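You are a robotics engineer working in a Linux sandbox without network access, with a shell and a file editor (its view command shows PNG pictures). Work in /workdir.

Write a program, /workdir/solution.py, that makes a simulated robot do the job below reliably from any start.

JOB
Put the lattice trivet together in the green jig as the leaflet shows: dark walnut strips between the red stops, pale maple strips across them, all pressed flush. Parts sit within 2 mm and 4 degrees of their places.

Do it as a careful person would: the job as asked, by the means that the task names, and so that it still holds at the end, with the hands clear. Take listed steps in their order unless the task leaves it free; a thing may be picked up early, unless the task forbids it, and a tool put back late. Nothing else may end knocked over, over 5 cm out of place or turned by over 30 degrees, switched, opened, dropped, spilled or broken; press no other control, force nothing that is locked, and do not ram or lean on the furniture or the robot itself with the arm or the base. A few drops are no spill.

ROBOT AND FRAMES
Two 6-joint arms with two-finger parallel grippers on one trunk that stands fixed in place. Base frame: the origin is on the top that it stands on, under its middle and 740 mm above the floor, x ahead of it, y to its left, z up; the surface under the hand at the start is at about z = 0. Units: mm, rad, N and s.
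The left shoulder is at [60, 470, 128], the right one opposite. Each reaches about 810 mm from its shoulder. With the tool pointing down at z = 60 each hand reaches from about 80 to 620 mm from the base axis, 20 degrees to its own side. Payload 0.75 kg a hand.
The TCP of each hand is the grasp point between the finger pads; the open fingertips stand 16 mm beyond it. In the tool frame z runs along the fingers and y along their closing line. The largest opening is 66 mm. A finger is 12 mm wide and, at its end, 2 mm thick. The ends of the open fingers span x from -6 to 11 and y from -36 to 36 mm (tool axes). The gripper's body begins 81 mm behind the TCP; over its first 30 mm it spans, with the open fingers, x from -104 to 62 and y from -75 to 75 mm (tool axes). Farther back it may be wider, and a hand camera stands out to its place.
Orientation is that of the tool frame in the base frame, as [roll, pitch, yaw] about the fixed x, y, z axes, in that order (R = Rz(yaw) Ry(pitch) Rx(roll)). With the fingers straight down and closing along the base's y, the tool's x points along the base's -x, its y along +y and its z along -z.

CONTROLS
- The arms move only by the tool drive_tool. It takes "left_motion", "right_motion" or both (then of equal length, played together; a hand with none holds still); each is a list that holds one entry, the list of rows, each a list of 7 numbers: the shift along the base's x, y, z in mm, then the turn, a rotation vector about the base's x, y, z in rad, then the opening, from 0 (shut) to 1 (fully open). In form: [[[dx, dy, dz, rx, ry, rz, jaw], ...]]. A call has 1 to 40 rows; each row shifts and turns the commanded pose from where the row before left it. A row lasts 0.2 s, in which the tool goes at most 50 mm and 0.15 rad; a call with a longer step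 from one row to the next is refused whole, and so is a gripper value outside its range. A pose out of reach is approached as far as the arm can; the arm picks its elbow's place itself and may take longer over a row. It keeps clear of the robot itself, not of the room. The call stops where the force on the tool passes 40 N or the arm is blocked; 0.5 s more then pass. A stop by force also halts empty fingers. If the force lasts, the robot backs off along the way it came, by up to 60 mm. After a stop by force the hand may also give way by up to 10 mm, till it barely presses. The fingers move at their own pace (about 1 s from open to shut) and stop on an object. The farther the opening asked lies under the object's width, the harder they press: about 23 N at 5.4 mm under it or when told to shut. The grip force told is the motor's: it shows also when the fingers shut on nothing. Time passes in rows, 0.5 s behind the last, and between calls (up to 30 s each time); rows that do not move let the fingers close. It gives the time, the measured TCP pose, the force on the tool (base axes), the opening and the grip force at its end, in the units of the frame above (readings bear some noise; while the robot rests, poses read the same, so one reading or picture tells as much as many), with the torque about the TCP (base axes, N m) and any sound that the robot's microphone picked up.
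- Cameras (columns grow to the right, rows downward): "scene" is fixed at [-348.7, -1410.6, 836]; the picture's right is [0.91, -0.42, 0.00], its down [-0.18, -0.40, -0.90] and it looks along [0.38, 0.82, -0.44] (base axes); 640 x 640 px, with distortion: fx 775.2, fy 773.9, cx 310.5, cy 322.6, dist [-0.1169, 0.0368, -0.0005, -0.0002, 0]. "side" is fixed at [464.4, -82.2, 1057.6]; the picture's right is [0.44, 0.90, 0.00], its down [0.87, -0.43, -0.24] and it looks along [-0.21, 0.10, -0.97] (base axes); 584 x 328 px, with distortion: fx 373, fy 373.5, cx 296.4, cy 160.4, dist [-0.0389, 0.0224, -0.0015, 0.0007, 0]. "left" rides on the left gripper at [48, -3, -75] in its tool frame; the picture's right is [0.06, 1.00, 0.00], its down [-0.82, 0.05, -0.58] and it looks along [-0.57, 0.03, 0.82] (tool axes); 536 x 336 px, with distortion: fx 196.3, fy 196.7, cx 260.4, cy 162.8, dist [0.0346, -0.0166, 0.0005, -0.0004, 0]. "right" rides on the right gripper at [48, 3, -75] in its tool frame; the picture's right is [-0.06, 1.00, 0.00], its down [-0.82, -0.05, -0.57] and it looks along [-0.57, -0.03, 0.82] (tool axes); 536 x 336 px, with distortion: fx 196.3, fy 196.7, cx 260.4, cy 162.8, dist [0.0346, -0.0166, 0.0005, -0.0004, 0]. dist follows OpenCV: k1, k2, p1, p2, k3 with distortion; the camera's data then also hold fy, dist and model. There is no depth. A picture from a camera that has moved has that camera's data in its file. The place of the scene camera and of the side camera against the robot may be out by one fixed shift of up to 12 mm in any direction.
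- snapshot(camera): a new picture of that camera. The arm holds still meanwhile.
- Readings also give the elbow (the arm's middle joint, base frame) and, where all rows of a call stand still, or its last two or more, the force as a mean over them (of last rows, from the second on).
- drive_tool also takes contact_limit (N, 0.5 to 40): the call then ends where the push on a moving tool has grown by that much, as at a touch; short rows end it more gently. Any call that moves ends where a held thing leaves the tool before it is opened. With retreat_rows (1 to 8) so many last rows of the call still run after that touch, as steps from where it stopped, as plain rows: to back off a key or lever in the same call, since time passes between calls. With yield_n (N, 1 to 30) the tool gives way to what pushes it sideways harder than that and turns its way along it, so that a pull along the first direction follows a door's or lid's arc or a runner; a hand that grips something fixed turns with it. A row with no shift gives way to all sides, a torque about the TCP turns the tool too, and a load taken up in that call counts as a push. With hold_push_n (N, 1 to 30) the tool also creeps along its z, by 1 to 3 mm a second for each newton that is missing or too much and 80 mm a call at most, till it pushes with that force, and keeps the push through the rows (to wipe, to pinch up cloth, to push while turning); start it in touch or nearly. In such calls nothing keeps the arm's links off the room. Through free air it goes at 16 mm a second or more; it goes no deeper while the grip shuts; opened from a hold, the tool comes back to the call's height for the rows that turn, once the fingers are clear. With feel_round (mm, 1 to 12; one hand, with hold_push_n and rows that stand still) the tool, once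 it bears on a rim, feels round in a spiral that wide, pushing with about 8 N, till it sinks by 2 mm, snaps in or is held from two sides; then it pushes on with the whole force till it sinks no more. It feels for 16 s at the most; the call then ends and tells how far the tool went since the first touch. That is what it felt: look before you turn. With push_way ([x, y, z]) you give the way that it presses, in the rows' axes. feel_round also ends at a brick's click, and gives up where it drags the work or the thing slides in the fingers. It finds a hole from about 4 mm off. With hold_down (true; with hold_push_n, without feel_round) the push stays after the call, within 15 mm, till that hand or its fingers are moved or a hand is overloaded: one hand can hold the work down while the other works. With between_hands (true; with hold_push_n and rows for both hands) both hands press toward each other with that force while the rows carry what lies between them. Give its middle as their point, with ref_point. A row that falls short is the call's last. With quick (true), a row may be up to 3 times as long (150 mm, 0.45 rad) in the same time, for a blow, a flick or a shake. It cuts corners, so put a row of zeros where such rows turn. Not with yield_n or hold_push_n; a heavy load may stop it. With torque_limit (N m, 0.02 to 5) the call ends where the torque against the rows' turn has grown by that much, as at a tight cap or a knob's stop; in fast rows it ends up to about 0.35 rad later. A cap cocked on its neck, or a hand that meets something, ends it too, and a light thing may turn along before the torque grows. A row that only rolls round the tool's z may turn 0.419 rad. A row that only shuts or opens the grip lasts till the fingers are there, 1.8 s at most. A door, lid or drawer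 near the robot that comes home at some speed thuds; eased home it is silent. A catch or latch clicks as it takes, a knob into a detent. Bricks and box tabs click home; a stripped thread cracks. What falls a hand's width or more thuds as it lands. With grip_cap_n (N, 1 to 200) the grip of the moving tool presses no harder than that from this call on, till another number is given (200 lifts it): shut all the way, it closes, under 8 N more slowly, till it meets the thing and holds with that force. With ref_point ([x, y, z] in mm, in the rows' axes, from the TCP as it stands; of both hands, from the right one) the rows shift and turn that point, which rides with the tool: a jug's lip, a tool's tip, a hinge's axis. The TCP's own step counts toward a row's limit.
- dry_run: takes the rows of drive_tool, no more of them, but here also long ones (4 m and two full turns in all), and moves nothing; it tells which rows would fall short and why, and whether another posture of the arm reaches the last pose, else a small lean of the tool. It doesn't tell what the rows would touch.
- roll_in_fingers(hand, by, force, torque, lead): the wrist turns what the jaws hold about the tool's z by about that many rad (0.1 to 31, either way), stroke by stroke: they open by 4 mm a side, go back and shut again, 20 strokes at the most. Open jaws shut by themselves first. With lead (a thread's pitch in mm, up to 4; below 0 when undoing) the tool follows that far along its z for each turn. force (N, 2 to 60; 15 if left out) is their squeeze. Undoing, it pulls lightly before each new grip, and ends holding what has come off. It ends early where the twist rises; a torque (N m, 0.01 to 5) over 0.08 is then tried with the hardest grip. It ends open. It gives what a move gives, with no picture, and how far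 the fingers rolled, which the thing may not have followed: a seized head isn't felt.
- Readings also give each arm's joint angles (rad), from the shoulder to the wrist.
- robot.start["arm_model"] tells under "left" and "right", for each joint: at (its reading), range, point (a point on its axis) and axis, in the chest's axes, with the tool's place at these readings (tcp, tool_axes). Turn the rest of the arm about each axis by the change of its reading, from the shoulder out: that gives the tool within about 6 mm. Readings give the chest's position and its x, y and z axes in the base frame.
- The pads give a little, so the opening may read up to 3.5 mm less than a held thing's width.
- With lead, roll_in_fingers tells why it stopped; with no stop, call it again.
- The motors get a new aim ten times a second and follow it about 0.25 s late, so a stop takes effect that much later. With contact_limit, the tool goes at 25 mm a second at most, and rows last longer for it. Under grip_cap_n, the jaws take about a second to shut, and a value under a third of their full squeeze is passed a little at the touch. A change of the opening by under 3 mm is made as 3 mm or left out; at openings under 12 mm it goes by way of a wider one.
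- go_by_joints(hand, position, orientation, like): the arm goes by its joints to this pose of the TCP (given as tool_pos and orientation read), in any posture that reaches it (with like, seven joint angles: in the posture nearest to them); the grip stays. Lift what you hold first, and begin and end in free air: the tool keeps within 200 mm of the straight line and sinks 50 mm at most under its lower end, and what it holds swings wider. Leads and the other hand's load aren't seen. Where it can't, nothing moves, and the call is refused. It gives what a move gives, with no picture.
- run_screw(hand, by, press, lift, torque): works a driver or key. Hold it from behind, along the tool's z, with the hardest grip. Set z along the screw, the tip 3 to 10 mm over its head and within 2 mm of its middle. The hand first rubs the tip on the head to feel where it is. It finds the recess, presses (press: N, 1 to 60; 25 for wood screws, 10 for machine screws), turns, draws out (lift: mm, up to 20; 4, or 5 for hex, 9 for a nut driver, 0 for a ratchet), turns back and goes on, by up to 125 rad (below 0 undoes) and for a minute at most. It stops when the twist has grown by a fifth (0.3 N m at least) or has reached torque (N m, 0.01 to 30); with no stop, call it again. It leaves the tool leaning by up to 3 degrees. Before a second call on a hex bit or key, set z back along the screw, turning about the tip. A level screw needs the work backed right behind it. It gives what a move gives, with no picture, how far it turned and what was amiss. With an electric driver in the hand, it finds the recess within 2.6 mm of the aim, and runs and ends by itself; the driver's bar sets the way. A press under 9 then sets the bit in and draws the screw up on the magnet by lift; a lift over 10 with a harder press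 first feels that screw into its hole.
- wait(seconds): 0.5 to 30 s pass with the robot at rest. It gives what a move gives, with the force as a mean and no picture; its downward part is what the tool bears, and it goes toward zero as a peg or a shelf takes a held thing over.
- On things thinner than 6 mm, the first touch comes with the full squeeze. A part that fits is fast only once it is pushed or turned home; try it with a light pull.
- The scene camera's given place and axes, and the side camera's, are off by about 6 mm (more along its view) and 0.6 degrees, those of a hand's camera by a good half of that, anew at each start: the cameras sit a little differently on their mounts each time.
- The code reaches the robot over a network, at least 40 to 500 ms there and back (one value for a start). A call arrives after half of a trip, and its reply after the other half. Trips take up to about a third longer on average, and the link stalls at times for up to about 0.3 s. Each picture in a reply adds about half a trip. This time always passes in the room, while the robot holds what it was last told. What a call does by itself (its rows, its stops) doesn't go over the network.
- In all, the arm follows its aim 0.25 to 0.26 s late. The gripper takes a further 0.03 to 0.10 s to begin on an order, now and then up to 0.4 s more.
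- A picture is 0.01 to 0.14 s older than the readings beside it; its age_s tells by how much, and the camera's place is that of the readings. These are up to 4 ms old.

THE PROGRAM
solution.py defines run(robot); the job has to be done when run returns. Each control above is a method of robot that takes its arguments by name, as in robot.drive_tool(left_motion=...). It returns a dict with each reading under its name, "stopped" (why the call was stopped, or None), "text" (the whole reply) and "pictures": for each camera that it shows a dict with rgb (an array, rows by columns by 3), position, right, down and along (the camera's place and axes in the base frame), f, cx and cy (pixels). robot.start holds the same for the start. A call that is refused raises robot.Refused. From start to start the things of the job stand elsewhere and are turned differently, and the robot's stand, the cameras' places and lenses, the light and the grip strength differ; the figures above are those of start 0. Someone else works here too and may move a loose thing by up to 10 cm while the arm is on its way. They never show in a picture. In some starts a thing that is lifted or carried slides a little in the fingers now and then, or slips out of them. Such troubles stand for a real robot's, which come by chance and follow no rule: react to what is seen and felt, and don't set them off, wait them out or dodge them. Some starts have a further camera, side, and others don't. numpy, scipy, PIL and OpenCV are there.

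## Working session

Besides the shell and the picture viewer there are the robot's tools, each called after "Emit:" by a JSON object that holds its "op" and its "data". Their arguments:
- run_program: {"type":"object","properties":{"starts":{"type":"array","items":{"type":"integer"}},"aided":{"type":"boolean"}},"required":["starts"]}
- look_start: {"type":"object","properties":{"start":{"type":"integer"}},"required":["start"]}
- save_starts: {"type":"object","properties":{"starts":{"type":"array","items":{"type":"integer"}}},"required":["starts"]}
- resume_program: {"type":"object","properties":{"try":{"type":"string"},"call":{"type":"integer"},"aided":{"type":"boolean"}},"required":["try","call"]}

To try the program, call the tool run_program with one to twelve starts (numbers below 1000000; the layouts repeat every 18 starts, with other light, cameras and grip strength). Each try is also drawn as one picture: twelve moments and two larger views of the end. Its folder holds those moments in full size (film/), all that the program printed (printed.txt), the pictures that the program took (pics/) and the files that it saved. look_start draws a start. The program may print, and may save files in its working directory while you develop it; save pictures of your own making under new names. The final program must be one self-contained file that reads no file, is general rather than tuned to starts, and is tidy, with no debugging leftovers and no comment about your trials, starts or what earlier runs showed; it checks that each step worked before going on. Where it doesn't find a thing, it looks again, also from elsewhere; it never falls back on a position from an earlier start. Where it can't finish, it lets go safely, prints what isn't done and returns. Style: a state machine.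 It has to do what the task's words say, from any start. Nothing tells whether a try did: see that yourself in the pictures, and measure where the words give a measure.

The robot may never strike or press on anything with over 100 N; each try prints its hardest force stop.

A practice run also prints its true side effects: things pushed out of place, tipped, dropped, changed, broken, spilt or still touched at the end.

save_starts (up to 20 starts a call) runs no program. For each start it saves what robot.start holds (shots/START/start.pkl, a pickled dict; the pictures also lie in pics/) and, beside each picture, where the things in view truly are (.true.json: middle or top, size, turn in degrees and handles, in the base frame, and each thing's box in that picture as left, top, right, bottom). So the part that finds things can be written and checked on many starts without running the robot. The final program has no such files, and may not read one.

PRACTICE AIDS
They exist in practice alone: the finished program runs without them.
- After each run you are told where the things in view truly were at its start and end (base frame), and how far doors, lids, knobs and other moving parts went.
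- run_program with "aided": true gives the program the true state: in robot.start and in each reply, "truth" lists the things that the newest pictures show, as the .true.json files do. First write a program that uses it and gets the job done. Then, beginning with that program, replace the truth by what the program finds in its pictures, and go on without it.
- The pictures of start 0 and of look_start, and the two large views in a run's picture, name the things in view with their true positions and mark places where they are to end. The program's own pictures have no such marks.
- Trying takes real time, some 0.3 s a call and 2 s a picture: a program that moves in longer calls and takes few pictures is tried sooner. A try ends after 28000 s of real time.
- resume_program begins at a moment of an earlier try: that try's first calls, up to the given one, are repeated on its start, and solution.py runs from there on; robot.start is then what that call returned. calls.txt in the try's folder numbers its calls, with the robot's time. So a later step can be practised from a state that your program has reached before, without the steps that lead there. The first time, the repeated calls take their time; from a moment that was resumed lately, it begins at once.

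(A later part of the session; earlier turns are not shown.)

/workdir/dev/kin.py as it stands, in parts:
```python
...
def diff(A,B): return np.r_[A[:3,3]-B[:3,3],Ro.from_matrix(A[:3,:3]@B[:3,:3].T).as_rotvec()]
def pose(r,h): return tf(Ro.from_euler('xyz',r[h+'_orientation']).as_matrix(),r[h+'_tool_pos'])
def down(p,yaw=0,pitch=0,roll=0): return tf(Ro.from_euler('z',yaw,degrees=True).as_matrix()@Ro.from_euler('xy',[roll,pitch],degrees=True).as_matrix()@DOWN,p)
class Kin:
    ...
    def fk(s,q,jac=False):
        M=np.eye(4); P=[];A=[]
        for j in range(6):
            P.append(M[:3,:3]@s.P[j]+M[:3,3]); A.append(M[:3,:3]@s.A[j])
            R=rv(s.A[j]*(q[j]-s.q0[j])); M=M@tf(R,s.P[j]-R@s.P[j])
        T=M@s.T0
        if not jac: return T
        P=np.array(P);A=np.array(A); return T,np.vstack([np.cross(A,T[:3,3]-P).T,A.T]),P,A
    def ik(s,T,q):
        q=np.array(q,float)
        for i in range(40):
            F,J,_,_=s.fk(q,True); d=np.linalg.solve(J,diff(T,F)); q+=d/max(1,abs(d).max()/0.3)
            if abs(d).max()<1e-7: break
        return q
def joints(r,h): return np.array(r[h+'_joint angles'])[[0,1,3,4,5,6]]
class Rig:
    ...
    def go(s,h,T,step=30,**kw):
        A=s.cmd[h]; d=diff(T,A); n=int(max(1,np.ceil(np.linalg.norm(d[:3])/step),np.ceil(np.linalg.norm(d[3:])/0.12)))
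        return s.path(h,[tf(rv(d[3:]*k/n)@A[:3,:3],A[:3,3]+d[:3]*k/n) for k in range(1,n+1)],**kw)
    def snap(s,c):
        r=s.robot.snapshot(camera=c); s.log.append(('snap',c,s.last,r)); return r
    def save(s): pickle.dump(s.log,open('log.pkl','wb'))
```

```bash
cd /workdir/dev; cat > an1.py <<'EOF'
from kin import *
np.set_printoptions(precision=1,suppress=True,linewidth=200)
log=pickle.load(open('../runs/004_start0/log.pkl','rb')); K=Kin(log[0][1],'right'); h='right'
q0=K.ik(log[1][2],joints(log[1][3],h))
for i,(_,h,C,r) in enumerate(log[1:]):
    qj=joints(r,h); c=K.ik(C,qj); q=K.ik(pose(r,h),qj); J=K.fk(q,True)[1]
    tau=J.T@np.r_[np.array(r[h+'_ft_force'])*1e-3,r[h+'_ft_torque']]
    j=min(5,(i-1)//32)
    if i==0 or i>192: print(i,(c-q0)*1e3,(qj-q0)*1e3,(q-q0)*1e3,tau.round(2).tolist())
    else:
        if (i-1)%32==0: print('\njoint',j, (q-q0)*1e3)
        print('%d:%.1f(%.2f)'%(round((c-q0)[j]*1e3),(q-q0)[j]*1e3,tau[j]),end=' ')
EOF
python3 an1.py
```

```text
0 [0. 0. 0. 0. 0. 0.] [-3.1  6.   2.  -2.7  7.9 -1.1] [-3.4  6.4  0.7 -2.2  8.  -1.3] [0.02, -0.15, -2.6, -0.04, -1.88, -0.1]

joint 0 [-0.1  5.8  4.9 -3.2  2.5  2.3]
4:-0.1(0.09) 8:1.8(-0.08) 12:7.9(-0.27) 16:11.6(-0.42) 20:15.3(0.09) 24:16.4(0.01) 28:20.1(-0.24) 32:27.5(-0.23) 28:27.8(-0.04) 24:27.7(0.02) 20:25.9(0.26) 16:20.0(0.22) 12:19.0(0.11) 8:13.4(0.08) 4:9.7(0.15) 0:7.1(0.30) -4:2.9(0.18) -8:-1.5(0.15) -12:-5.2(0.41) -16:-9.2(0.11) -20:-13.5(0.05) -24:-18.1(0.24) -28:-23.3(0.36) -32:-26.7(0.09) -28:-26.8(-0.13) -24:-26.8(0.14) -20:-25.4(-0.13) -16:-21.0(-0.31) -12:-16.7(-0.12) -8:-13.5(-0.17) -4:-8.2(0.03) 0:-3.8(-0.15) 
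joint 1 [-3.5 -3.6 13.2  0.4 -5.  -2. ]
4:-3.6(-0.04) 8:-4.1(-0.78) 12:-2.6(-0.49) 16:-3.1(-0.45) 20:-1.0(-0.18) 24:0.6(-0.68) 28:7.7(0.06) 32:13.7(0.18) 28:14.1(0.14) 24:14.1(0.79) 20:14.7(0.74) 16:14.2(0.53) 12:14.6(0.96) 8:14.2(0.57) 4:13.2(1.84) 0:3.6(0.71) -4:3.8(1.33) -8:-3.5(0.58) -12:-5.0(1.00) -16:-9.3(1.16) -20:-10.2(1.26) -24:-21.5(0.14) -28:-22.7(0.24) -32:-24.8(0.94) -28:-26.4(0.14) -24:-26.7(0.13) -20:-26.9(0.06) -16:-27.8(0.13) -12:-28.4(-0.41) -8:-25.5(-0.29) -4:-24.0(-0.33) 0:-22.1(-0.41) 
joint 2 [ -2.1 -17.4  12.2   2.6  -3.5   0.8]
4:12.2(-0.75) 8:17.5(-1.20) 12:21.3(-0.84) 16:26.2(-1.34) 20:28.2(0.86) 24:30.4(-1.40) 28:34.4(-1.31) 32:38.3(-1.43) 28:39.1(-0.54) 24:38.2(1.47) 20:36.6(2.51) 16:31.1(0.47) 12:31.5(1.61) 8:22.7(2.34) 4:20.2(-0.08) 0:21.6(1.24) -4:14.4(2.26) -8:12.7(0.70) -12:10.4(2.34) -16:-0.0(2.38) -20:-0.2(1.21) -24:-1.4(2.12) -28:-5.8(0.99) -32:-5.5(2.20) -28:-8.0(0.92) -24:-9.5(-1.03) -20:-7.9(1.19) -16:-8.1(-1.34) -12:-0.7(-1.84) -8:1.6(1.01) -4:2.3(-1.08) 0:13.4(-1.88) 
joint 3 [ -1.1 -12.9  14.3   2.2  -7.9   1.9]
4:2.2(0.06) 8:3.9(-0.30) 12:12.7(-0.05) 16:14.4(0.16) 20:16.6(-0.06) 24:19.4(-0.04) 28:30.0(-0.00) 32:30.6(0.03) 28:30.6(-0.00) 24:27.0(0.06) 20:24.2(0.12) 16:22.0(0.08) 12:17.0(-0.11) 8:7.3(0.03) 4:7.2(0.04) 0:3.3(0.15) -4:0.9(-0.01) -8:-3.8(-0.03) -12:-5.5(0.10) -16:-16.5(0.08) -20:-16.9(0.03) -24:-18.3(0.02) -28:-23.0(0.02) -32:-23.0(0.19) -28:-23.0(0.12) -24:-23.0(0.02) -20:-21.5(-0.18) -16:-20.4(-0.05) -12:-20.4(-0.05) -8:-7.7(0.02) -4:-7.7(-0.02) 0:-4.5(-0.11) 
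joint 4 [ -0.5 -12.9  14.5  -3.5  -2.   -0. ]
4:-2.0(-0.56) 8:1.5(-0.46) 12:4.6(-0.61) 16:7.6(-0.41) 20:9.1(-1.15) 24:23.9(0.39) 28:24.2(0.36) 32:21.6(-0.76) 28:21.6(-0.24) 24:24.9(0.99) 20:23.0(1.27) 16:11.1(-0.21) 12:11.7(0.83) 8:12.2(0.93) 4:3.3(0.43) 0:1.5(0.67) -4:-6.7(-0.23) -8:-11.9(-0.15) -12:-11.9(1.09) -16:-22.3(-0.00) -20:-26.0(-0.42) -24:-25.9(0.87) -28:-24.3(1.54) -32:-35.5(-0.44) -28:-30.0(0.35) -24:-27.3(0.31) -20:-25.6(-0.35) -16:-22.2(-0.41) -12:-10.5(0.17) -8:-10.5(0.55) -4:-10.7(-0.47) 0:-7.4(-0.40) 
joint 5 [ -0.9 -11.3  12.4   2.2  -7.7  -1.1]
4:-1.1(-0.00) 8:7.1(-0.06) 12:7.3(-0.05) 16:10.4(-0.07) 20:10.4(-0.08) 24:10.5(-0.06) 28:22.5(-0.09) 32:22.5(-0.08) 28:22.5(-0.03) 24:22.4(-0.07) 20:22.8(-0.01) 16:17.6(0.05) 12:17.6(0.05) 8:17.6(0.09) 4:10.1(0.06) 0:8.3(0.06) -4:-2.0(0.03) -8:-3.9(0.14) -12:-3.9(0.06) -16:-3.7(0.07) -20:-20.8(0.05) -24:-20.8(0.06) -28:-25.0(0.09) -32:-25.0(0.07) -28:-23.9(0.10) -24:-24.0(0.06) -20:-23.8(0.05) -16:-15.1(-0.01) -12:-14.1(0.03) -8:-8.2(-0.04) -4:-7.4(-0.05) 0:-3.3(-0.08) 193 [-0. -0.  0. -0.  0. -0.] [ -0.1 -11.   14.    1.3  -6.1  -4.1] [  0.3 -10.5  13.2  -0.7  -5.2  -3.1] [-0.19, -0.55, -0.6, -0.18, -0.12, -0.09]
194 [ 0.  0. -0. -0.  0.  0.] [ -0.1 -11.   16.    1.3  -6.1  -4.1] [-0.5 -9.9 12.6  1.  -4.  -4.4] [0.2, -0.29, -0.34, -0.01, -0.05, -0.09]
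195 [ 0.  0. -0. -0.  0.  0.] [ -0.1 -11.   16.    1.3  -6.1  -4.1] [-0.5 -9.8 12.8  1.  -4.3 -4.4] [0.13, -0.35, -0.48, -0.06, -0.14, -0.08]
196 [ 0.  0. -0. -0.  0.  0.] [ -0.1 -11.   16.    1.3  -6.1  -4.1] [-0.4 -9.9 13.3  1.  -4.7 -4.2] [-0.26, -0.26, -0.53, -0.25, -0.21, -0.11]
197 [ 0.  0. -0. -0.  0.  0.] [ -0.1 -11.   16.    1.3  -6.1  -4.1] [ -0.5 -10.2  13.7   1.   -4.9  -4.3] [0.16, 0.12, -0.36, -0.05, -0.28, -0.1]
```

```bash
cd /workdir/dev; cat > an1.py <<'EOF'
from kin import *
np.set_printoptions(precision=1,suppress=True,linewidth=200)
log=pickle.load(open('../runs/004_start0/log.pkl','rb')); K=Kin(log[0][1],'right'); h='right'
q0=K.ik(log[1][2],joints(log[1][3],h))
for i,(_,h,C,r) in enumerate(log[1:66]):
    qj=joints(r,h); c=K.ik(C,qj); q=K.ik(pose(r,h),qj); J=K.fk(q,True)[1]
    print(r['time'],((c-q0)*1e3)[:2],((qj-q0)*1e3).round(),(q-q0)*1e3,diff(pose(r,h),K.fk(qj))*[1,1,1,1e3,1e3,1e3],r[h+'_ft_force'])
EOF
python3 an1.py
```

```text
1.4 [0. 0.] [-3.  6.  2. -3.  8. -1.] [-3.4  6.4  0.7 -2.2  8.  -1.3] [ 0.2  0.3  0.2  1.  -0.1 -0.3] [5.6, 7.6, -0.1]
2.3 [ 4. -0.] [-0.  4.  5. -3.  4.  3.] [-0.1  5.8  4.9 -3.2  2.5  2.3] [ 0.2  0.2 -0.7 -0.4 -0.3  0.7] [4.0, 5.7, -0.7]
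3.2 [ 8. -0.] [2. 4. 5. 1. 2. 1.] [ 1.8  4.4  6.3  0.8  0.4 -0. ] [ 0.1 -0.1 -0.5 -0.3 -0.3  0.9] [5.1, 6.9, -0.1]
4.1 [12.  0.] [ 7.  4.  7. -1.  1.  1.] [ 7.9  4.9  6.6 -0.4  1.2  1.3] [-0.4  0.3 -0.3 -0.4  0.7  0.4] [3.9, 4.3, -1.6]
5.0 [16.  0.] [12.  4.  7. -3.  1.  1.] [11.6  4.1  7.4 -1.2  0.6 -0.7] [-0.2  0.1 -0.2  0.7  1.3  0.9] [4.5, 5.1, -1.1]
5.8 [20.  0.] [16.  4.  7. -3. -1.  1.] [15.3  4.   7.6 -1.7 -2.3  2.1] [ 0.1  0.  -0.2  1.1  0.4 -2.1] [4.3, 6.4, 0.1]
6.7 [24.  0.] [16.  4. 10.  1. -3.  1.] [16.4  3.1  9.7  2.  -3.4  0.2] [-0.2  0.4  0.5  1.7 -0.3  0.9] [3.7, 5.7, -0.4]
7.6 [28. -0.] [19.  3. 10.  1. -3.  1.] [20.1  3.2 10.3  2.  -4.   0.9] [-0.5  0.5 -0.1  0.9  0.3  0.9] [4.1, 5.1, -2.1]
8.5 [32.  0.] [28.  3. 10. -1. -3.  1.] [27.5  2.7 10.1 -0.9 -2.8  1.1] [ 0.1 -0.2  0.2 -0.  -0.2 -0.6] [4.6, 5.8, -0.8]
9.4 [28. -0.] [28.  3. 10. -3. -3.  1.] [27.8  2.7  9.9 -1.7 -3.3  0.6] [-0.1  0.2  0.2  1.1  0.4 -0.1] [3.5, 5.2, -1.2]
10.3 [24.  0.] [28.  3. 10.  1. -4. -2.] [27.7  1.9 10.8  0.3 -4.5 -2. ] [ 0.1 -0.2  0.3  0.1 -1.2 -0.1] [4.3, 6.7, -1.1]
11.1 [20.  0.] [26.  3. 10. -1. -6. -2.] [25.9  1.  12.6 -0.8 -7.3 -1.5] [-0.2 -0.4  0.2  0.5 -0.4 -0.6] [4.4, 7.4, -0.4]
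12.0 [16.  0.] [21.  1. 12. -1. -8. -2.] [20.   2.1 10.8  0.6 -6.9 -2.8] [ 0.1 -0.  -0.2 -0.2  1.7 -0.6] [4.3, 7.4, 0.0]
13.0 [12.  0.] [19.  1. 12. -3. -3. -2.] [19.   0.2 13.2 -3.8 -3.  -2.6] [-0.1 -0.4  0.  -0.9 -0.6  0.9] [2.5, 3.9, -0.7]
13.9 [ 8. -0.] [14.  1. 12. -1. -4. -2.] [13.4  1.1 12.1  0.3 -5.  -2.3] [ 0.1  0.1 -0.1  1.1  0.4 -0.6] [4.1, 6.2, -0.7]
14.8 [4. 0.] [ 9.  1. 14. -1. -4. -2.] [ 9.7  0.4 12.6 -0.6 -5.3 -2.8] [ 0.1  0.8  0.7  2.8 -1.7  1.4] [2.0, 3.6, -0.8]
15.7 [ 0. -0.] [ 7.  1. 14. -1. -6. -2.] [ 7.1 -0.6 14.1 -1.1 -8.6 -3.3] [ 0.3  0.4  0.7  3.2 -2.6  1.4] [3.9, 6.7, -0.6]
16.5 [-4. -0.] [ 2. -1. 14. -1. -4. -2.] [ 2.9 -0.6 14.5 -1.4 -6.7 -2.3] [-0.1  0.5 -0.3  1.2 -1.6  1.4] [-0.4, 0.3, -2.3]
17.4 [-8.  0.] [-2. -1. 14. -1. -1. -2.] [-1.5  0.1 12.4 -0.4  0.2 -3. ] [-0.2  0.3 -0.  -0.4  0.7  1.4] [1.8, 3.2, -1.2]
18.3 [-12.   0.] [-5. -1. 14. -1. -1. -2.] [-5.2 -0.2 12.5 -2.1 -0.7 -1. ] [ 0.4  0.1  0.1 -0.4 -1.3 -0.8] [0.4, 2.2, -0.5]
19.2 [-16.   0.] [-9. -1. 14. -1. -1. -2.] [-9.2 -0.8 13.3 -2.1 -1.  -2.1] [ 0.4 -0.   0.1 -0.4 -1.3  0.2] [1.3, 2.2, -2.0]
20.1 [-20.   0.] [-14.  -1.  14.  -3.  -1.  -2.] [-13.5  -1.4  13.2  -2.1  -0.3  -2.4] [-0.3  0.3  0.4  0.7  0.2  0.7] [1.5, 2.4, -1.2]
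21.0 [-24.   0.] [-17.  -1.  14.  -3.  -4.  -2.] [-18.1  -1.9  13.4  -0.6  -3.8  -4.3] [0.1 0.1 0.6 2.3 0.9 0.7] [1.4, 2.8, -0.4]
21.9 [-28.   0.] [-24.  -3.  14.  -1.  -6.  -4.] [-23.3  -2.3  14.3  -0.8  -5.7  -3.5] [-0.4  0.1 -0.4 -1.1  0.7  0.2] [2.5, 4.9, -0.6]
22.7 [-32.  -0.] [-28.  -3.  14.  -1.  -1.  -2.] [-26.7  -2.4  14.2  -0.9  -1.8  -0.9] [-0.4  0.5 -0.3 -0.  -0.2  0.2] [-0.2, 0.1, -1.6]
23.6 [-28.  -0.] [-28.  -3.  14.  -1.  -1.  -1.] [-26.8  -2.8  14.4  -0.9  -1.7  -1. ] [-0.4  0.4 -0.2 -0.  -0.2  1.2] [-0.3, -1.1, -2.0]
24.5 [-24.   0.] [-28.  -3.  14.  -1.  -3.  -1.] [-26.8  -2.4  13.5  -0.5  -3.4  -1.1] [-0.4  0.5 -0.1  0.3 -0.   1.2] [1.7, 2.7, -0.4]
25.4 [-20.   0.] [-26.  -3.  14.  -1.  -3.   1.] [-25.4  -2.4  13.1  -0.5  -3.    0.3] [-0.2  0.4  0.   0.3 -0.   1.2] [2.0, 2.0, 0.2]
26.3 [-16.  -0.] [-21.  -3.  14.  -1.  -6.   1.] [-21.   -2.6  13.5  -0.4  -6.7   1.7] [ 0.1  0.3  0.   0.9 -0.3 -0.8] [4.0, 4.4, -0.4]
27.1 [-12.  -0.] [-17.  -3.  14.  -3.  -4.   1.] [-16.7  -1.6  11.9  -2.8  -2.9   1.6] [ 0.1  0.4  0.  -0.4  0.1 -0.3] [1.3, 1.3, -1.3]
28.2 [-8.  0.] [-14.  -3.  12.   1.   2.   1.] [-13.5  -3.   13.1  -0.3   2.7   2.2] [-0.2 -0.4 -0.3 -2.3 -0.3 -0.2] [-0.5, -1.2, -2.0]
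29.1 [-4.  0.] [-9. -3. 12. -1.  1.  1.] [-8.2 -3.  12.7 -0.9  0.2  2.6] [-0.4  0.2 -0.2 -0.  -0.2 -0.8] [2.4, 3.3, 0.0]
30.0 [ 0. -0.] [-3. -3. 12. -1. -3.  3.] [-3.8 -3.2 12.6 -0.8 -3.1  1. ] [ 0.2 -0.3 -0.1 -0.3  0.1  1.2] [3.6, 4.6, -0.1]
30.9 [-0.  4.] [-3. -3. 12.  1. -4. -2.] [-3.5 -3.6 13.2  0.4 -5.  -2. ] [ 0.2 -0.3 -0.1 -0.2 -0.9 -0.3] [0.3, -0.3, -0.1]
31.8 [0. 8.] [-3. -3. 16.  1. -8. -2.] [-3.5 -4.1 16.5  1.6 -9.3 -2.3] [ 0.2  0.1  0.4  1.8 -0.9 -0.3] [2.9, 4.2, 1.7]
32.6 [-0. 12.] [-3. -3. 16. -3. -6. -1.] [-3.3 -2.6 14.4 -1.6 -6.1  0.7] [ 0.2  0.4  0.3  1.6  0.1 -2.3] [1.4, 1.4, 1.1]
33.5 [ 0. 16.] [-3. -3. 16. -1. -6. -1.] [-2.8 -3.1 15.5 -1.6 -6.7  1.2] [ 0.2  0.2  0.2  0.5 -1.5 -1.8] [-1.0, -1.5, 1.3]
34.4 [-0. 20.] [-3. -1. 16. -1. -3. -1.] [-3.4 -1.  16.2 -0.4 -2.5  0.3] [-0.  -0.2 -0.  -0.4  0.7 -1.8] [-2.2, -3.3, 0.4]
35.3 [ 0. 24.] [-3.  1. 16. -1. -6. -1.] [-3.3  0.6 17.  -0.9 -7.8  0.5] [ 0.1 -0.  -0.1  0.8 -0.8 -1.8] [-0.3, -1.9, 1.8]
36.2 [ 0. 28.] [-3.  8. 16. -1. -4. -1.] [-3.2  7.7 16.4 -0.8 -5.6  0.5] [ 0.2  0.1  0.   1.1 -0.9 -1.7] [-0.5, -2.0, 0.0]
37.1 [-0. 32.] [-3. 15. 16. -1. -1. -1.] [-3.3 13.7 16.8  0.1 -2.9  0.1] [ 0.   0.2  0.3  2.3 -0.7 -1.6] [-2.5, -5.5, -0.2]
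38.0 [-0. 28.] [-3. 15. 16. -1.  2. -1.] [-3.3 14.1 16.   0.3  2.6 -0.1] [-0.1 -0.   0.4  0.8  0.6 -1.6] [-3.7, -6.1, -0.1]
38.8 [ 0. 24.] [-3. 15. 16. -3.  2. -1.] [-2.5 14.1 16.  -2.9  1.7 -0.3] [-0.2  0.2  0.4  0.9 -0.9 -0.1] [-2.3, -4.1, -1.6]
39.7 [ 0. 20.] [-3. 15. 16.  1. -1. -1.] [-2.9 14.7 14.3  1.8 -0.2 -0. ] [ 0.   0.4  0.6  1.2 -0.3 -1.1] [0.2, 0.3, -1.7]
40.6 [-0. 16.] [-3. 15. 14.  1. -1. -1.] [-2.6 14.2 14.7  0.7 -2.   0.6] [-0.1  0.1  0.2  0.6 -1.1 -1.1] [1.7, 2.5, -1.3]
41.5 [ 0. 12.] [-3. 13. 14.  1. -1. -1.] [-3.1 14.6 13.4  1.8  0.8 -0.2] [-0.2 -0.1 -0.5 -2.1  2.  -1.1] [0.8, 0.8, -2.4]
42.4 [0. 8.] [-3. 13. 14.  1. -1. -1.] [-2.8 14.2 14.   1.3 -2.1  0.3] [-0.   0.3 -0.5 -0.1  0.  -1.1] [2.9, 2.8, -1.3]
43.2 [-0.  4.] [-3. 13. 14.  1.  2. -1.] [-2.5 13.2 14.2  1.   0.8  0.6] [-0.1  0.2 -0.1  0.4 -0.7 -1.1] [1.1, -0.1, -4.4]
44.1 [-0. -0.] [-2.  4. 14.  1. -1. -1.] [-3.5  3.6 14.1  1.6 -2.5 -0.4] [ 0.6 -0.1  0.1  1.6 -0.8 -2.2] [3.3, 4.3, -1.7]
45.0 [ 0. -4.] [-2.  4. 14.  1.  2. -1.] [-3.5  3.8 12.8  2.1  1.4 -0.6] [ 0.6  0.1  0.4  2.  -0.5 -2.2] [0.9, 2.2, -3.3]
45.9 [ 0. -8.] [-2. -3. 12.  1. -4.  1.] [-2.4 -3.5 13.4  0.4 -5.2  1.1] [ 0.1 -0.3 -0.2 -0.2 -0.9 -0.3] [3.9, 4.0, -1.4]
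46.8 [  0. -12.] [-2. -6. 12.  1. -3.  1.] [-2.3 -5.  11.6  0.4 -1.9  1.2] [ 0.1 -0.3 -0.3 -1.9  0.3 -0.3] [2.1, 4.7, -2.6]
47.7 [  0. -16.] [ -2. -10.  12.   1.   1.   1.] [-2.2 -9.3 11.7  0.7  0.   1.2] [ 0.2  0.1 -0.2  0.1 -0.7 -0.3] [2.7, 3.2, -2.7]
48.5 [ -0. -20.] [ -2. -11.  12.   1.   1.   1.] [ -2.1 -10.2  11.3   0.7   1.3   1.3] [ 0.1  0.  -0.2 -0.7 -0.1 -0.3] [1.7, 2.7, -3.1]
49.4 [  0. -24.] [ -2. -22.  12.   1.  -6.   1.] [ -1.9 -21.5  12.1  -0.1  -6.    1.6] [ 0.1 -0.1 -0.2 -1.2 -0.8 -0.2] [5.0, 6.1, -0.3]
50.3 [ -0. -28.] [ -2. -22.  12.   1.  -6.   1.] [ -2.  -22.7  12.2   0.4  -5.8   1.4] [ 0.  -0.1  0.3 -0.2 -0.8 -0.2] [4.2, 5.9, -0.9]
51.3 [  0. -32.] [ -2. -25.  12.   1.  -1.   1.] [ -2.  -24.8  11.6   0.4   0.5   1.4] [-0.  -0.3  0.  -1.6  0.  -0.2] [2.6, 4.5, -2.0]
52.2 [  0. -28.] [ -2. -27.  12.   1.  -8.   1.] [ -1.3 -26.4  10.7  -0.8  -7.6   2.4] [ 0.2  0.2  0.1 -1.  -1.8 -0.2] [5.4, 6.3, -0.3]
53.3 [ -0. -24.] [ -2. -27.  14.  -1. -10.   1.] [ -1.6 -26.7  11.9  -1.4  -7.6   2.3] [-0.1  0.1  0.5 -0.8 -0.2 -0.7] [3.2, 3.5, -0.6]
54.1 [ -0. -20.] [ -2. -29.  14.   1.  -8.   1.] [ -1.4 -26.9  12.2   0.3  -6.6   2. ] [-0.   0.2 -0.4 -2.   0.2 -0.2] [2.4, 4.4, 0.0]
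55.0 [  0. -16.] [ -2. -29.  14.   1.  -3.   1.] [ -1.  -27.8  13.5   0.4  -2.    2.5] [-0.3  0.1 -0.4 -1.9  0.3 -0.2] [-1.8, -1.4, -0.4]
55.9 [  0. -12.] [ -2. -29.  14.   1.  -6.   1.] [ -1.5 -28.4  14.5   2.   -6.2   0.5] [-0.4  0.1 -0.4 -0.3  1.1  0.8] [0.6, 0.2, 1.1]
56.8 [ 0. -8.] [ -2. -25.  14.   1.  -3.   1.] [ -1.4 -25.5  15.8   1.5  -4.6   1.8] [-0.4  0.1 -0.3  0.4  0.  -0.2] [-3.0, -3.5, 0.7]
57.7 [ 0. -4.] [ -2. -25.  14.   1.  -3.   1.] [ -1.9 -24.   14.5   2.6  -2.8   1. ] [-0.4  0.1 -0.6 -0.6  2.  -0.2] [-1.0, -2.2, 1.0]
58.6 [ 0. -0.] [ -2. -22.  14.   2.  -6.   1.] [ -1.3 -22.1  15.    1.5  -7.2   1.8] [-0.2  0.1 -0.2 -0.2 -0.8  0. ] [-0.2, -1.7, 1.2]
```

```bash
cd /workdir/dev; cat > an1.py <<'EOF'
from kin import *
np.set_printoptions(precision=2,suppress=True,linewidth=200)
log=pickle.load(open('../runs/004_start0/log.pkl','rb')); K=Kin(log[0][1],'right'); h='right'
E=[];Tau=[];W=[]
for i,(_,h,C,r) in enumerate(log[1:-5]):
    qj=joints(r,h); c=K.ik(C,qj); q=K.ik(pose(r,h),qj); J=K.fk(q,True)[1]
    w=np.r_[np.array(r[h+'_ft_force'])*1e-3,r[h+'_ft_torque']]
    E.append(c-(q+qj)/2); Tau.append(J.T@w); W.append(w*[1e3,1e3,1e3,1,1,1])
E=np.array(E);Tau=np.array(Tau);W=np.array(W)
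X=np.c_[E,np.ones(len(E))]
B=np.linalg.lstsq(X,Tau,rcond=None)[0]; print(B.T); print((Tau-X@B).std(0), E.std(0)*1e3, E.mean(0)*1e3)
B=np.linalg.lstsq(X,W,rcond=None)[0]; print(B.T); print((W-X@B).std(0))
print(J)
EOF
python3 an1.py
```

```text
[[ -31.36   -2.85    2.93  -15.09   -1.51   -3.68    0.06]
 [  -1.8   -49.54 -110.53  -16.12  -79.67    8.46   -0.74]
 [  -8.46   54.27 -232.63  -19.6  -243.08   15.09   -3.02]
 [ -18.99   -2.42   -0.16  -12.04   -2.86   -9.71    0.03]
 [  -6.77   63.73 -117.57   -7.36 -138.42    6.94   -1.86]
 [  -5.14    0.46    0.51   -6.7     0.91   -7.1     0.  ]]
[0.22 0.27 0.51 0.1  0.26 0.03] [2.45 6.79 2.96 2.19 3.1  2.71] [  0.93   8.96 -13.32  -0.24   2.95  -0.14]
[[  82.25 -180.73  343.73   60.32  417.96   -1.34    5.38]
 [ -27.05 -268.73  505.98   -0.04  594.79  -44.12    7.96]
 [   0.77  122.25  232.6    34.26  164.86  -18.44    1.38]
 [   0.21    0.02   -4.81    0.11   -7.23   -1.61   -0.05]
 [  -2.64   -1.91    0.96   -0.8     1.24   -2.95    0.03]
 [   5.14   -0.45   -0.59    6.61   -0.92    7.11   -0.  ]]
[0.98 1.3  0.66 0.06 0.07 0.03]
[[-368.     -9.77 -159.73 -157.65 -114.84   -0.01]
 [ 258.7   -13.91 -227.3   110.78 -163.42   -0.04]
 [   0.   -449.83 -290.08   -0.04   -0.4    -0.  ]
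 [   0.     -0.82   -0.82    0.56   -0.82    0.  ]
 [   0.      0.57    0.57    0.79    0.57    0.  ]
 [   1.      0.      0.     -0.26   -0.     -1.  ]]
```

```bash
cd /workdir; python3 -c "
import pickle, cv2, numpy as np
log=pickle.load(open('runs/003_start0/log.pkl','rb'))
ims=[list(r['pictures'].values())[0]['rgb'][:,:,::-1] for _,r in log[:20]]
print([l['right_width'] for l,_ in log[:7]])
def z(im,x0,y0,w,h,k,g=1):
    a=cv2.resize(im[y0:y0+h,x0:x0+w],None,fx=k,fy=k,interpolation=cv2.INTER_CUBIC)
    a=(255*(a/255.)**g).astype(np.uint8)
    for x in range(x0,x0+w,20): cv2.putText(a,str(x),((x-x0)*k,10),0,0.4,(0,0,255),1); cv2.line(a,((x-x0)*k+k//2,0),((x-x0)*k+k//2,18),(0,0,255))
    for y in range(y0,y0+h,20): cv2.putText(a,str(y),(0,(y-y0)*k),0,0.4,(0,0,255),1); cv2.line(a,(0,(y-y0)*k+k//2),(18,(y-y0)*k+k//2),(0,0,255))
    return a
cv2.imwrite('tmp/a.png',np.vstack([z(ims[11],120,100,280,120,5,0.5),z(ims[4],120,100,280,120,5,0.5)]))
"
```

```text
[66.1, 66.1, 66.1, 66.1, 14.5, 0.0, 66.1]
```

View /workdir/tmp/a.png

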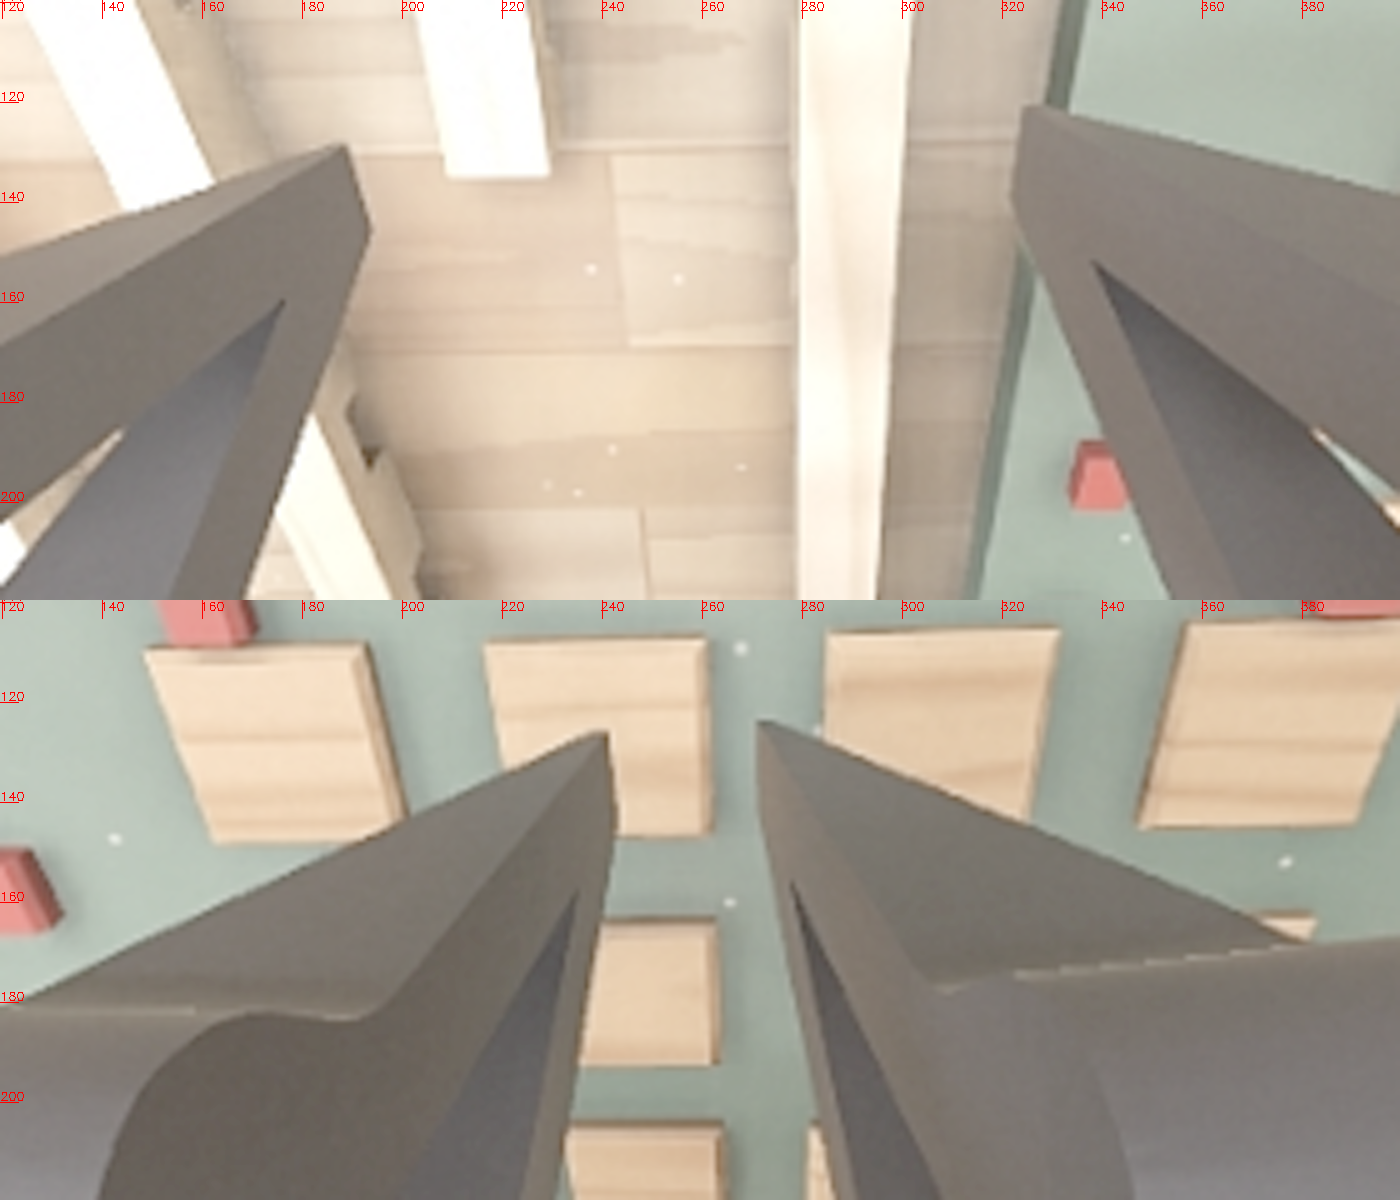

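```bash
cd /workdir; cat dev/kin.py > solution.py; cat >> solution.py <<'EOF'
def run(robot):
    g=Rig(robot); rng=np.random.default_rng(int(robot.start['left_tool_pos'][0]*10))
    th=robot.start['truth']
    if isinstance(th,dict): th=th['things']
    th=list({(t['name'],tuple(t['centre'])):t for t in th}.values())
    wal=sorted([t for t in th if 'walnut' in t['name']],key=lambda t:t['centre'][1]); mp=sorted([t for t in th if 'maple' in t['name']],key=lambda t:-t['centre'][1])
    jx=[t for t in th if t['name']=='leaflet'][0]['centre'][0]-255; jy=(wal[0]['centre'][1]+mp[0]['centre'][1])/2
    def ok(h,T):
        w=T[:3,3]-200*T[:3,2]-[60,470 if h=='left' else -470,128]
        return 230<np.linalg.norm(w)<585
    def view(h,T):
        if ok(h,T): g.go(h,T,step=45); g.snap(h); return True
    g.go('left',down([230,450,200]),step=45)
    for h,s,ss in (('right',-1,mp),('left',1,wal)):
        view(h,down([jx-70,jy+s*270,230],0,15))
        for o in (0.4,14/66): g.jaw[h]=o; g.go(h,g.cmd[h]); g.snap(h)
        g.jaw[h]=1.
        view(h,down([jx-40,jy+s*220,200],0,0))
        for t in (ss[0],ss[2],ss[4]):
            a=(t['yaw']+90)%180-90; u=np.array([np.cos(np.radians(a)),np.sin(np.radians(a))]); c=np.array(t['centre'][:2])-u*(t['size'][0]/2-41)
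            g.jaw[h]=1.; view(h,down([*c,120],a))
            g.jaw[h]=0.4; view(h,down([*c,58],a))
            if ok(h,down([*c,58],a)): g.go(h,down([*c,110],a))
        g.jaw[h]=1.; n=0
        for k in range(200):
            yaw=rng.choice([0,-s*45,-s*90])+rng.uniform(-10,10); u=np.array([np.cos(np.radians(yaw)),np.sin(np.radians(yaw))])
            c=np.array([jx-20,jy])-u*rng.uniform(20,130)+rng.uniform(-60,60,2)+[0,s*20]
            if view(h,down([*c,rng.uniform(75,170)],yaw,rng.uniform(-18,5),rng.uniform(-5,5))): n+=1
            if n==10: break
        if n:
            for k in range(3): g.go(h,g.cmd[h]); g.snap(h)
        g.go(h,down([260,s*450,200]),step=45)
    g.save()
EOF
```

```text
(no output)
```

Emit:
{"op": "run_program", "data": {"starts": [20,22,26,29], "aided": true}}

```text
start 20: the program ran to its end; ended at 134 s after 101 calls; force stops 0; side effects: none; picture: runs/005_start20/film.png
truly, at the start (base frame, mm): long walnut strip middle [188.0, 138.0, 9.0], turned 10.0 degrees; long walnut strip middle [276.0, 240.0, 9.0], turned -5.0 degrees; long walnut strip middle [226.0, 282.0, 9.0], turned -1.0 degrees; short walnut strip middle [212.0, 198.0, 9.0], turned 1.0 degrees; short walnut strip middle [304.0, 324.0, 9.0], turned 11.0 degrees; long maple strip middle [143.0, -183.0, 9.0], turned -10.0 degrees; long maple strip middle [267.0, -279.0, 9.0], turned 0.0 degrees; long maple strip middle [208.0, -340.0, 9.0], turned 0.0 degrees; short maple strip middle [175.0, -237.0, 9.0], turned -6.0 degrees; short maple strip middle [340.0, -470.0, 9.0], turned -120.0 degrees; leaflet middle [517.0, 42.0, 133.0], turned -86.0 degrees; buffing cloth middle [290.0, 515.0, 21.0], its own corners [[301.0, 512.0, 1.0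], [313.0, 589.0, 1.0], [217.0, 529.0, 1.0], [255.0, 395.0, 10.0]], 19% lying open
truly, at the end (base frame, mm): long walnut strip middle [188.0, 138.0, 9.0], turned 10.0 degrees; long walnut strip middle [276.0, 240.0, 9.0], turned -5.0 degrees; long walnut strip middle [226.0, 282.0, 9.0], turned -1.0 degrees; short walnut strip middle [212.0, 198.0, 9.0], turned 1.0 degrees; short walnut strip middle [304.0, 324.0, 9.0], turned 11.0 degrees; long maple strip middle [143.0, -183.0, 9.0], turned -10.0 degrees; long maple strip middle [267.0, -279.0, 9.0], turned 0.0 degrees; long maple strip middle [208.0, -340.0, 9.0], turned 0.0 degrees; short maple strip middle [175.0, -237.0, 9.0], turned -6.0 degrees; short maple strip middle [340.0, -470.0, 9.0], turned -120.0 degrees; buffing cloth middle [290.0, 515.0, 21.0], its own corners [[301.0, 512.0, 1.0], [313.0, 589.0, 1.0], [217.0, 529.0, 1.0], [255.0, 395.0, 10.0]], 19% lying open; tread board middle [146.0, -736.0, 9.0], turned -1.0 degrees

start 22: the program ran to its end; ended at 101 s after 101 calls; force stops 0; side effects: none; picture: runs/005_start22/film.png
truly, at the start (base frame, mm): long walnut strip middle [321.0, -7.0, 9.0], turned 6.0 degrees; long walnut strip middle [352.0, 98.0, 9.0], turned -2.0 degrees; long walnut strip middle [359.0, 131.0, 9.0], turned 0.0 degrees; short walnut strip middle [392.0, 34.0, 9.0], turned 0.0 degrees; short walnut strip middle [245.0, 170.0, 9.0], turned -3.0 degrees; long maple strip middle [308.0, -328.0, 9.0], turned -11.0 degrees; long maple strip middle [394.0, -433.0, 9.0], turned 1.0 degrees; long maple strip middle [391.0, -493.0, 9.0], turned 13.0 degrees; short maple strip middle [392.0, -384.0, 9.0], turned -5.0 degrees; short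 maple strip middle [363.0, -616.0, 9.0], turned -5.0 degrees; leaflet middle [619.0, -159.0, 133.0], turned -94.0 degrees; buffing cloth middle [390.0, 365.0, 21.0], its own corners [[401.0, 362.0, 1.0], [413.0, 439.0, 1.0], [316.0, 379.0, 1.0], [355.0, 245.0, 10.0]], 19% lying open
truly, at the end (base frame, mm): long walnut strip middle [321.0, -7.0, 9.0], turned 6.0 degrees; long walnut strip middle [352.0, 98.0, 9.0], turned -2.0 degrees; long walnut strip middle [359.0, 131.0, 9.0], turned 0.0 degrees; short walnut strip middle [392.0, 34.0, 9.0], turned 0.0 degrees; short walnut strip middle [245.0, 170.0, 9.0], turned -3.0 degrees; long maple strip middle [308.0, -328.0, 9.0], turned -11.0 degrees; long maple strip middle [394.0, -433.0, 9.0], turned 1.0 degrees; long maple strip middle [391.0, -493.0, 9.0], turned 13.0 degrees; short maple strip middle [392.0, -384.0, 9.0], turned -5.0 degrees; short maple strip middle [363.0, -616.0, 9.0], turned -5.0 degrees; buffing cloth middle [390.0, 365.0, 21.0], its own corners [[401.0, 362.0, 1.0], [413.0, 439.0, 1.0], [316.0, 379.0, 1.0], [355.0, 245.0, 10.0]], 19% lying open; cork rubbing block middle [516.0, 710.0, 25.0], turned -70.0 degrees; wax pot middle [341.0, 825.0, 27.0], turned -90.0 degrees

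start 26: the program ran to its end; ended at 106 s after 101 calls; force stops 0; side effects: none; picture: runs/005_start26/film.png
truly, at the start (base frame, mm): long walnut strip middle [363.0, 203.0, 9.0], turned -4.0 degrees; long walnut strip middle [278.0, 284.0, 9.0], turned 2.0 degrees; long walnut strip middle [416.0, 335.0, 9.0], turned 1.0 degrees; short walnut strip middle [357.0, 246.0, 9.0], turned -2.0 degrees; short walnut strip middle [442.0, 417.0, 9.0], turned 25.0 degrees; long maple strip middle [341.0, -127.0, 9.0], turned 0.0 degrees; long maple strip middle [357.0, -225.0, 9.0], turned 2.0 degrees; long maple strip middle [359.0, -263.0, 9.0], turned 2.0 degrees; short maple strip middle [382.0, -172.0, 9.0], turned 9.0 degrees; short maple strip middle [350.0, -337.0, 9.0], turned -27.0 degrees; leaflet middle [622.0, 53.0, 133.0], turned -89.0 degrees
truly, at the end (base frame, mm): long walnut strip middle [363.0, 203.0, 9.0], turned -4.0 degrees; long walnut strip middle [278.0, 284.0, 9.0], turned 2.0 degrees; long walnut strip middle [416.0, 335.0, 9.0], turned 1.0 degrees; short walnut strip middle [357.0, 246.0, 9.0], turned -2.0 degrees; short walnut strip middle [442.0, 417.0, 9.0], turned 25.0 degrees; long maple strip middle [341.0, -127.0, 9.0], turned 0.0 degrees; long maple strip middle [357.0, -225.0, 9.0], turned 2.0 degrees; long maple strip middle [359.0, -263.0, 9.0], turned 2.0 degrees; short maple strip middle [382.0, -172.0, 9.0], turned 9.0 degrees; short maple strip middle [350.0, -337.0, 9.0], turned -27.0 degrees; buffing cloth middle [390.0, 565.0, 21.0], its own corners [[401.0, 562.0, 1.0], [413.0, 639.0, 1.0], [316.0, 579.0, 1.0], [355.0, 445.0, 10.0]], 19% lying open; tread board middle [246.0, -686.0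, 9.0], turned 0.0 degrees; leg board middle [301.0, -855.0, 60.0], turned -92.0 degrees

start 29: the program ran to its end; ended at 116 s after 98 calls; force stops 0; side effects: none; picture: runs/005_start29/film.png
truly, at the start (base frame, mm): long walnut strip middle [298.0, 96.0, 9.0], turned -173.0 degrees; long walnut strip middle [286.0, 191.0, 9.0], turned 178.0 degrees; long walnut strip middle [363.0, 234.0, 9.0], turned 177.0 degrees; short walnut strip middle [296.0, 146.0, 9.0], turned 4.0 degrees; short walnut strip middle [391.0, 315.0, 9.0], turned 17.0 degrees; long maple strip middle [321.0, -236.0, 9.0], turned 0.0 degrees; long maple strip middle [212.0, -336.0, 9.0], turned 1.0 degrees; long maple strip middle [267.0, -405.0, 9.0], turned -17.0 degrees; short maple strip middle [228.0, -277.0, 9.0], turned 5.0 degrees; short maple strip middle [408.0, -511.0, 9.0], turned 152.0 degrees; leaflet middle [567.0, -61.0, 133.0], turned -89.0 degrees; buffing cloth middle [340.0, 465.0, 21.0], its own corners [[351.0, 462.0, 1.0], [363.0, 539.0, 1.0], [267.0, 479.0, 1.0], [305.0, 345.0, 10.0]], 19% lying open
truly, at the end (base frame, mm): long walnut strip middle [298.0, 96.0, 9.0], turned -173.0 degrees; long walnut strip middle [286.0, 191.0, 9.0], turned 178.0 degrees; long walnut strip middle [363.0, 234.0, 9.0], turned 177.0 degrees; short walnut strip middle [296.0, 146.0, 9.0], turned 4.0 degrees; short walnut strip middle [391.0, 315.0, 9.0], turned 17.0 degrees; long maple strip middle [321.0, -236.0, 9.0], turned 0.0 degrees; long maple strip middle [212.0, -336.0, 9.0], turned 1.0 degrees; long maple strip middle [267.0, -405.0, 9.0], turned -17.0 degrees; short maple strip middle [228.0, -277.0, 9.0], turned 5.0 degrees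; short maple strip middle [408.0, -511.0, 9.0], turned 152.0 degrees; buffing cloth middle [340.0, 465.0, 21.0], its own corners [[351.0, 462.0, 1.0], [363.0, 539.0, 1.0], [267.0, 479.0, 1.0], [305.0, 345.0, 10.0]], 19% lying open; tread board middle [196.0, -786.0, 9.0], turned -1.0 degrees
```

```bash
cd /workdir; ls runs
```

```text
002_start0
003_start0
004_start0
005_start20
005_start22
005_start26
005_start29
```

```bash
cd /workdir; python3 -c "
import pickle, cv2, numpy as np
rows=[]
for s in (20,22,26,29):
    log=pickle.load(open(f'runs/005_start{s}/log.pkl','rb'))
    R=[l[3]['pictures']['right']['rgb'][::-1,::-1,::-1] for l in log if l[0]=='snap' and l[1]=='right']
    rows.append(np.hstack([R[0],R[6],R[7]]))
cv2.imwrite('tmp/a.png',np.vstack(rows))
"
```

```text
(no output)
```

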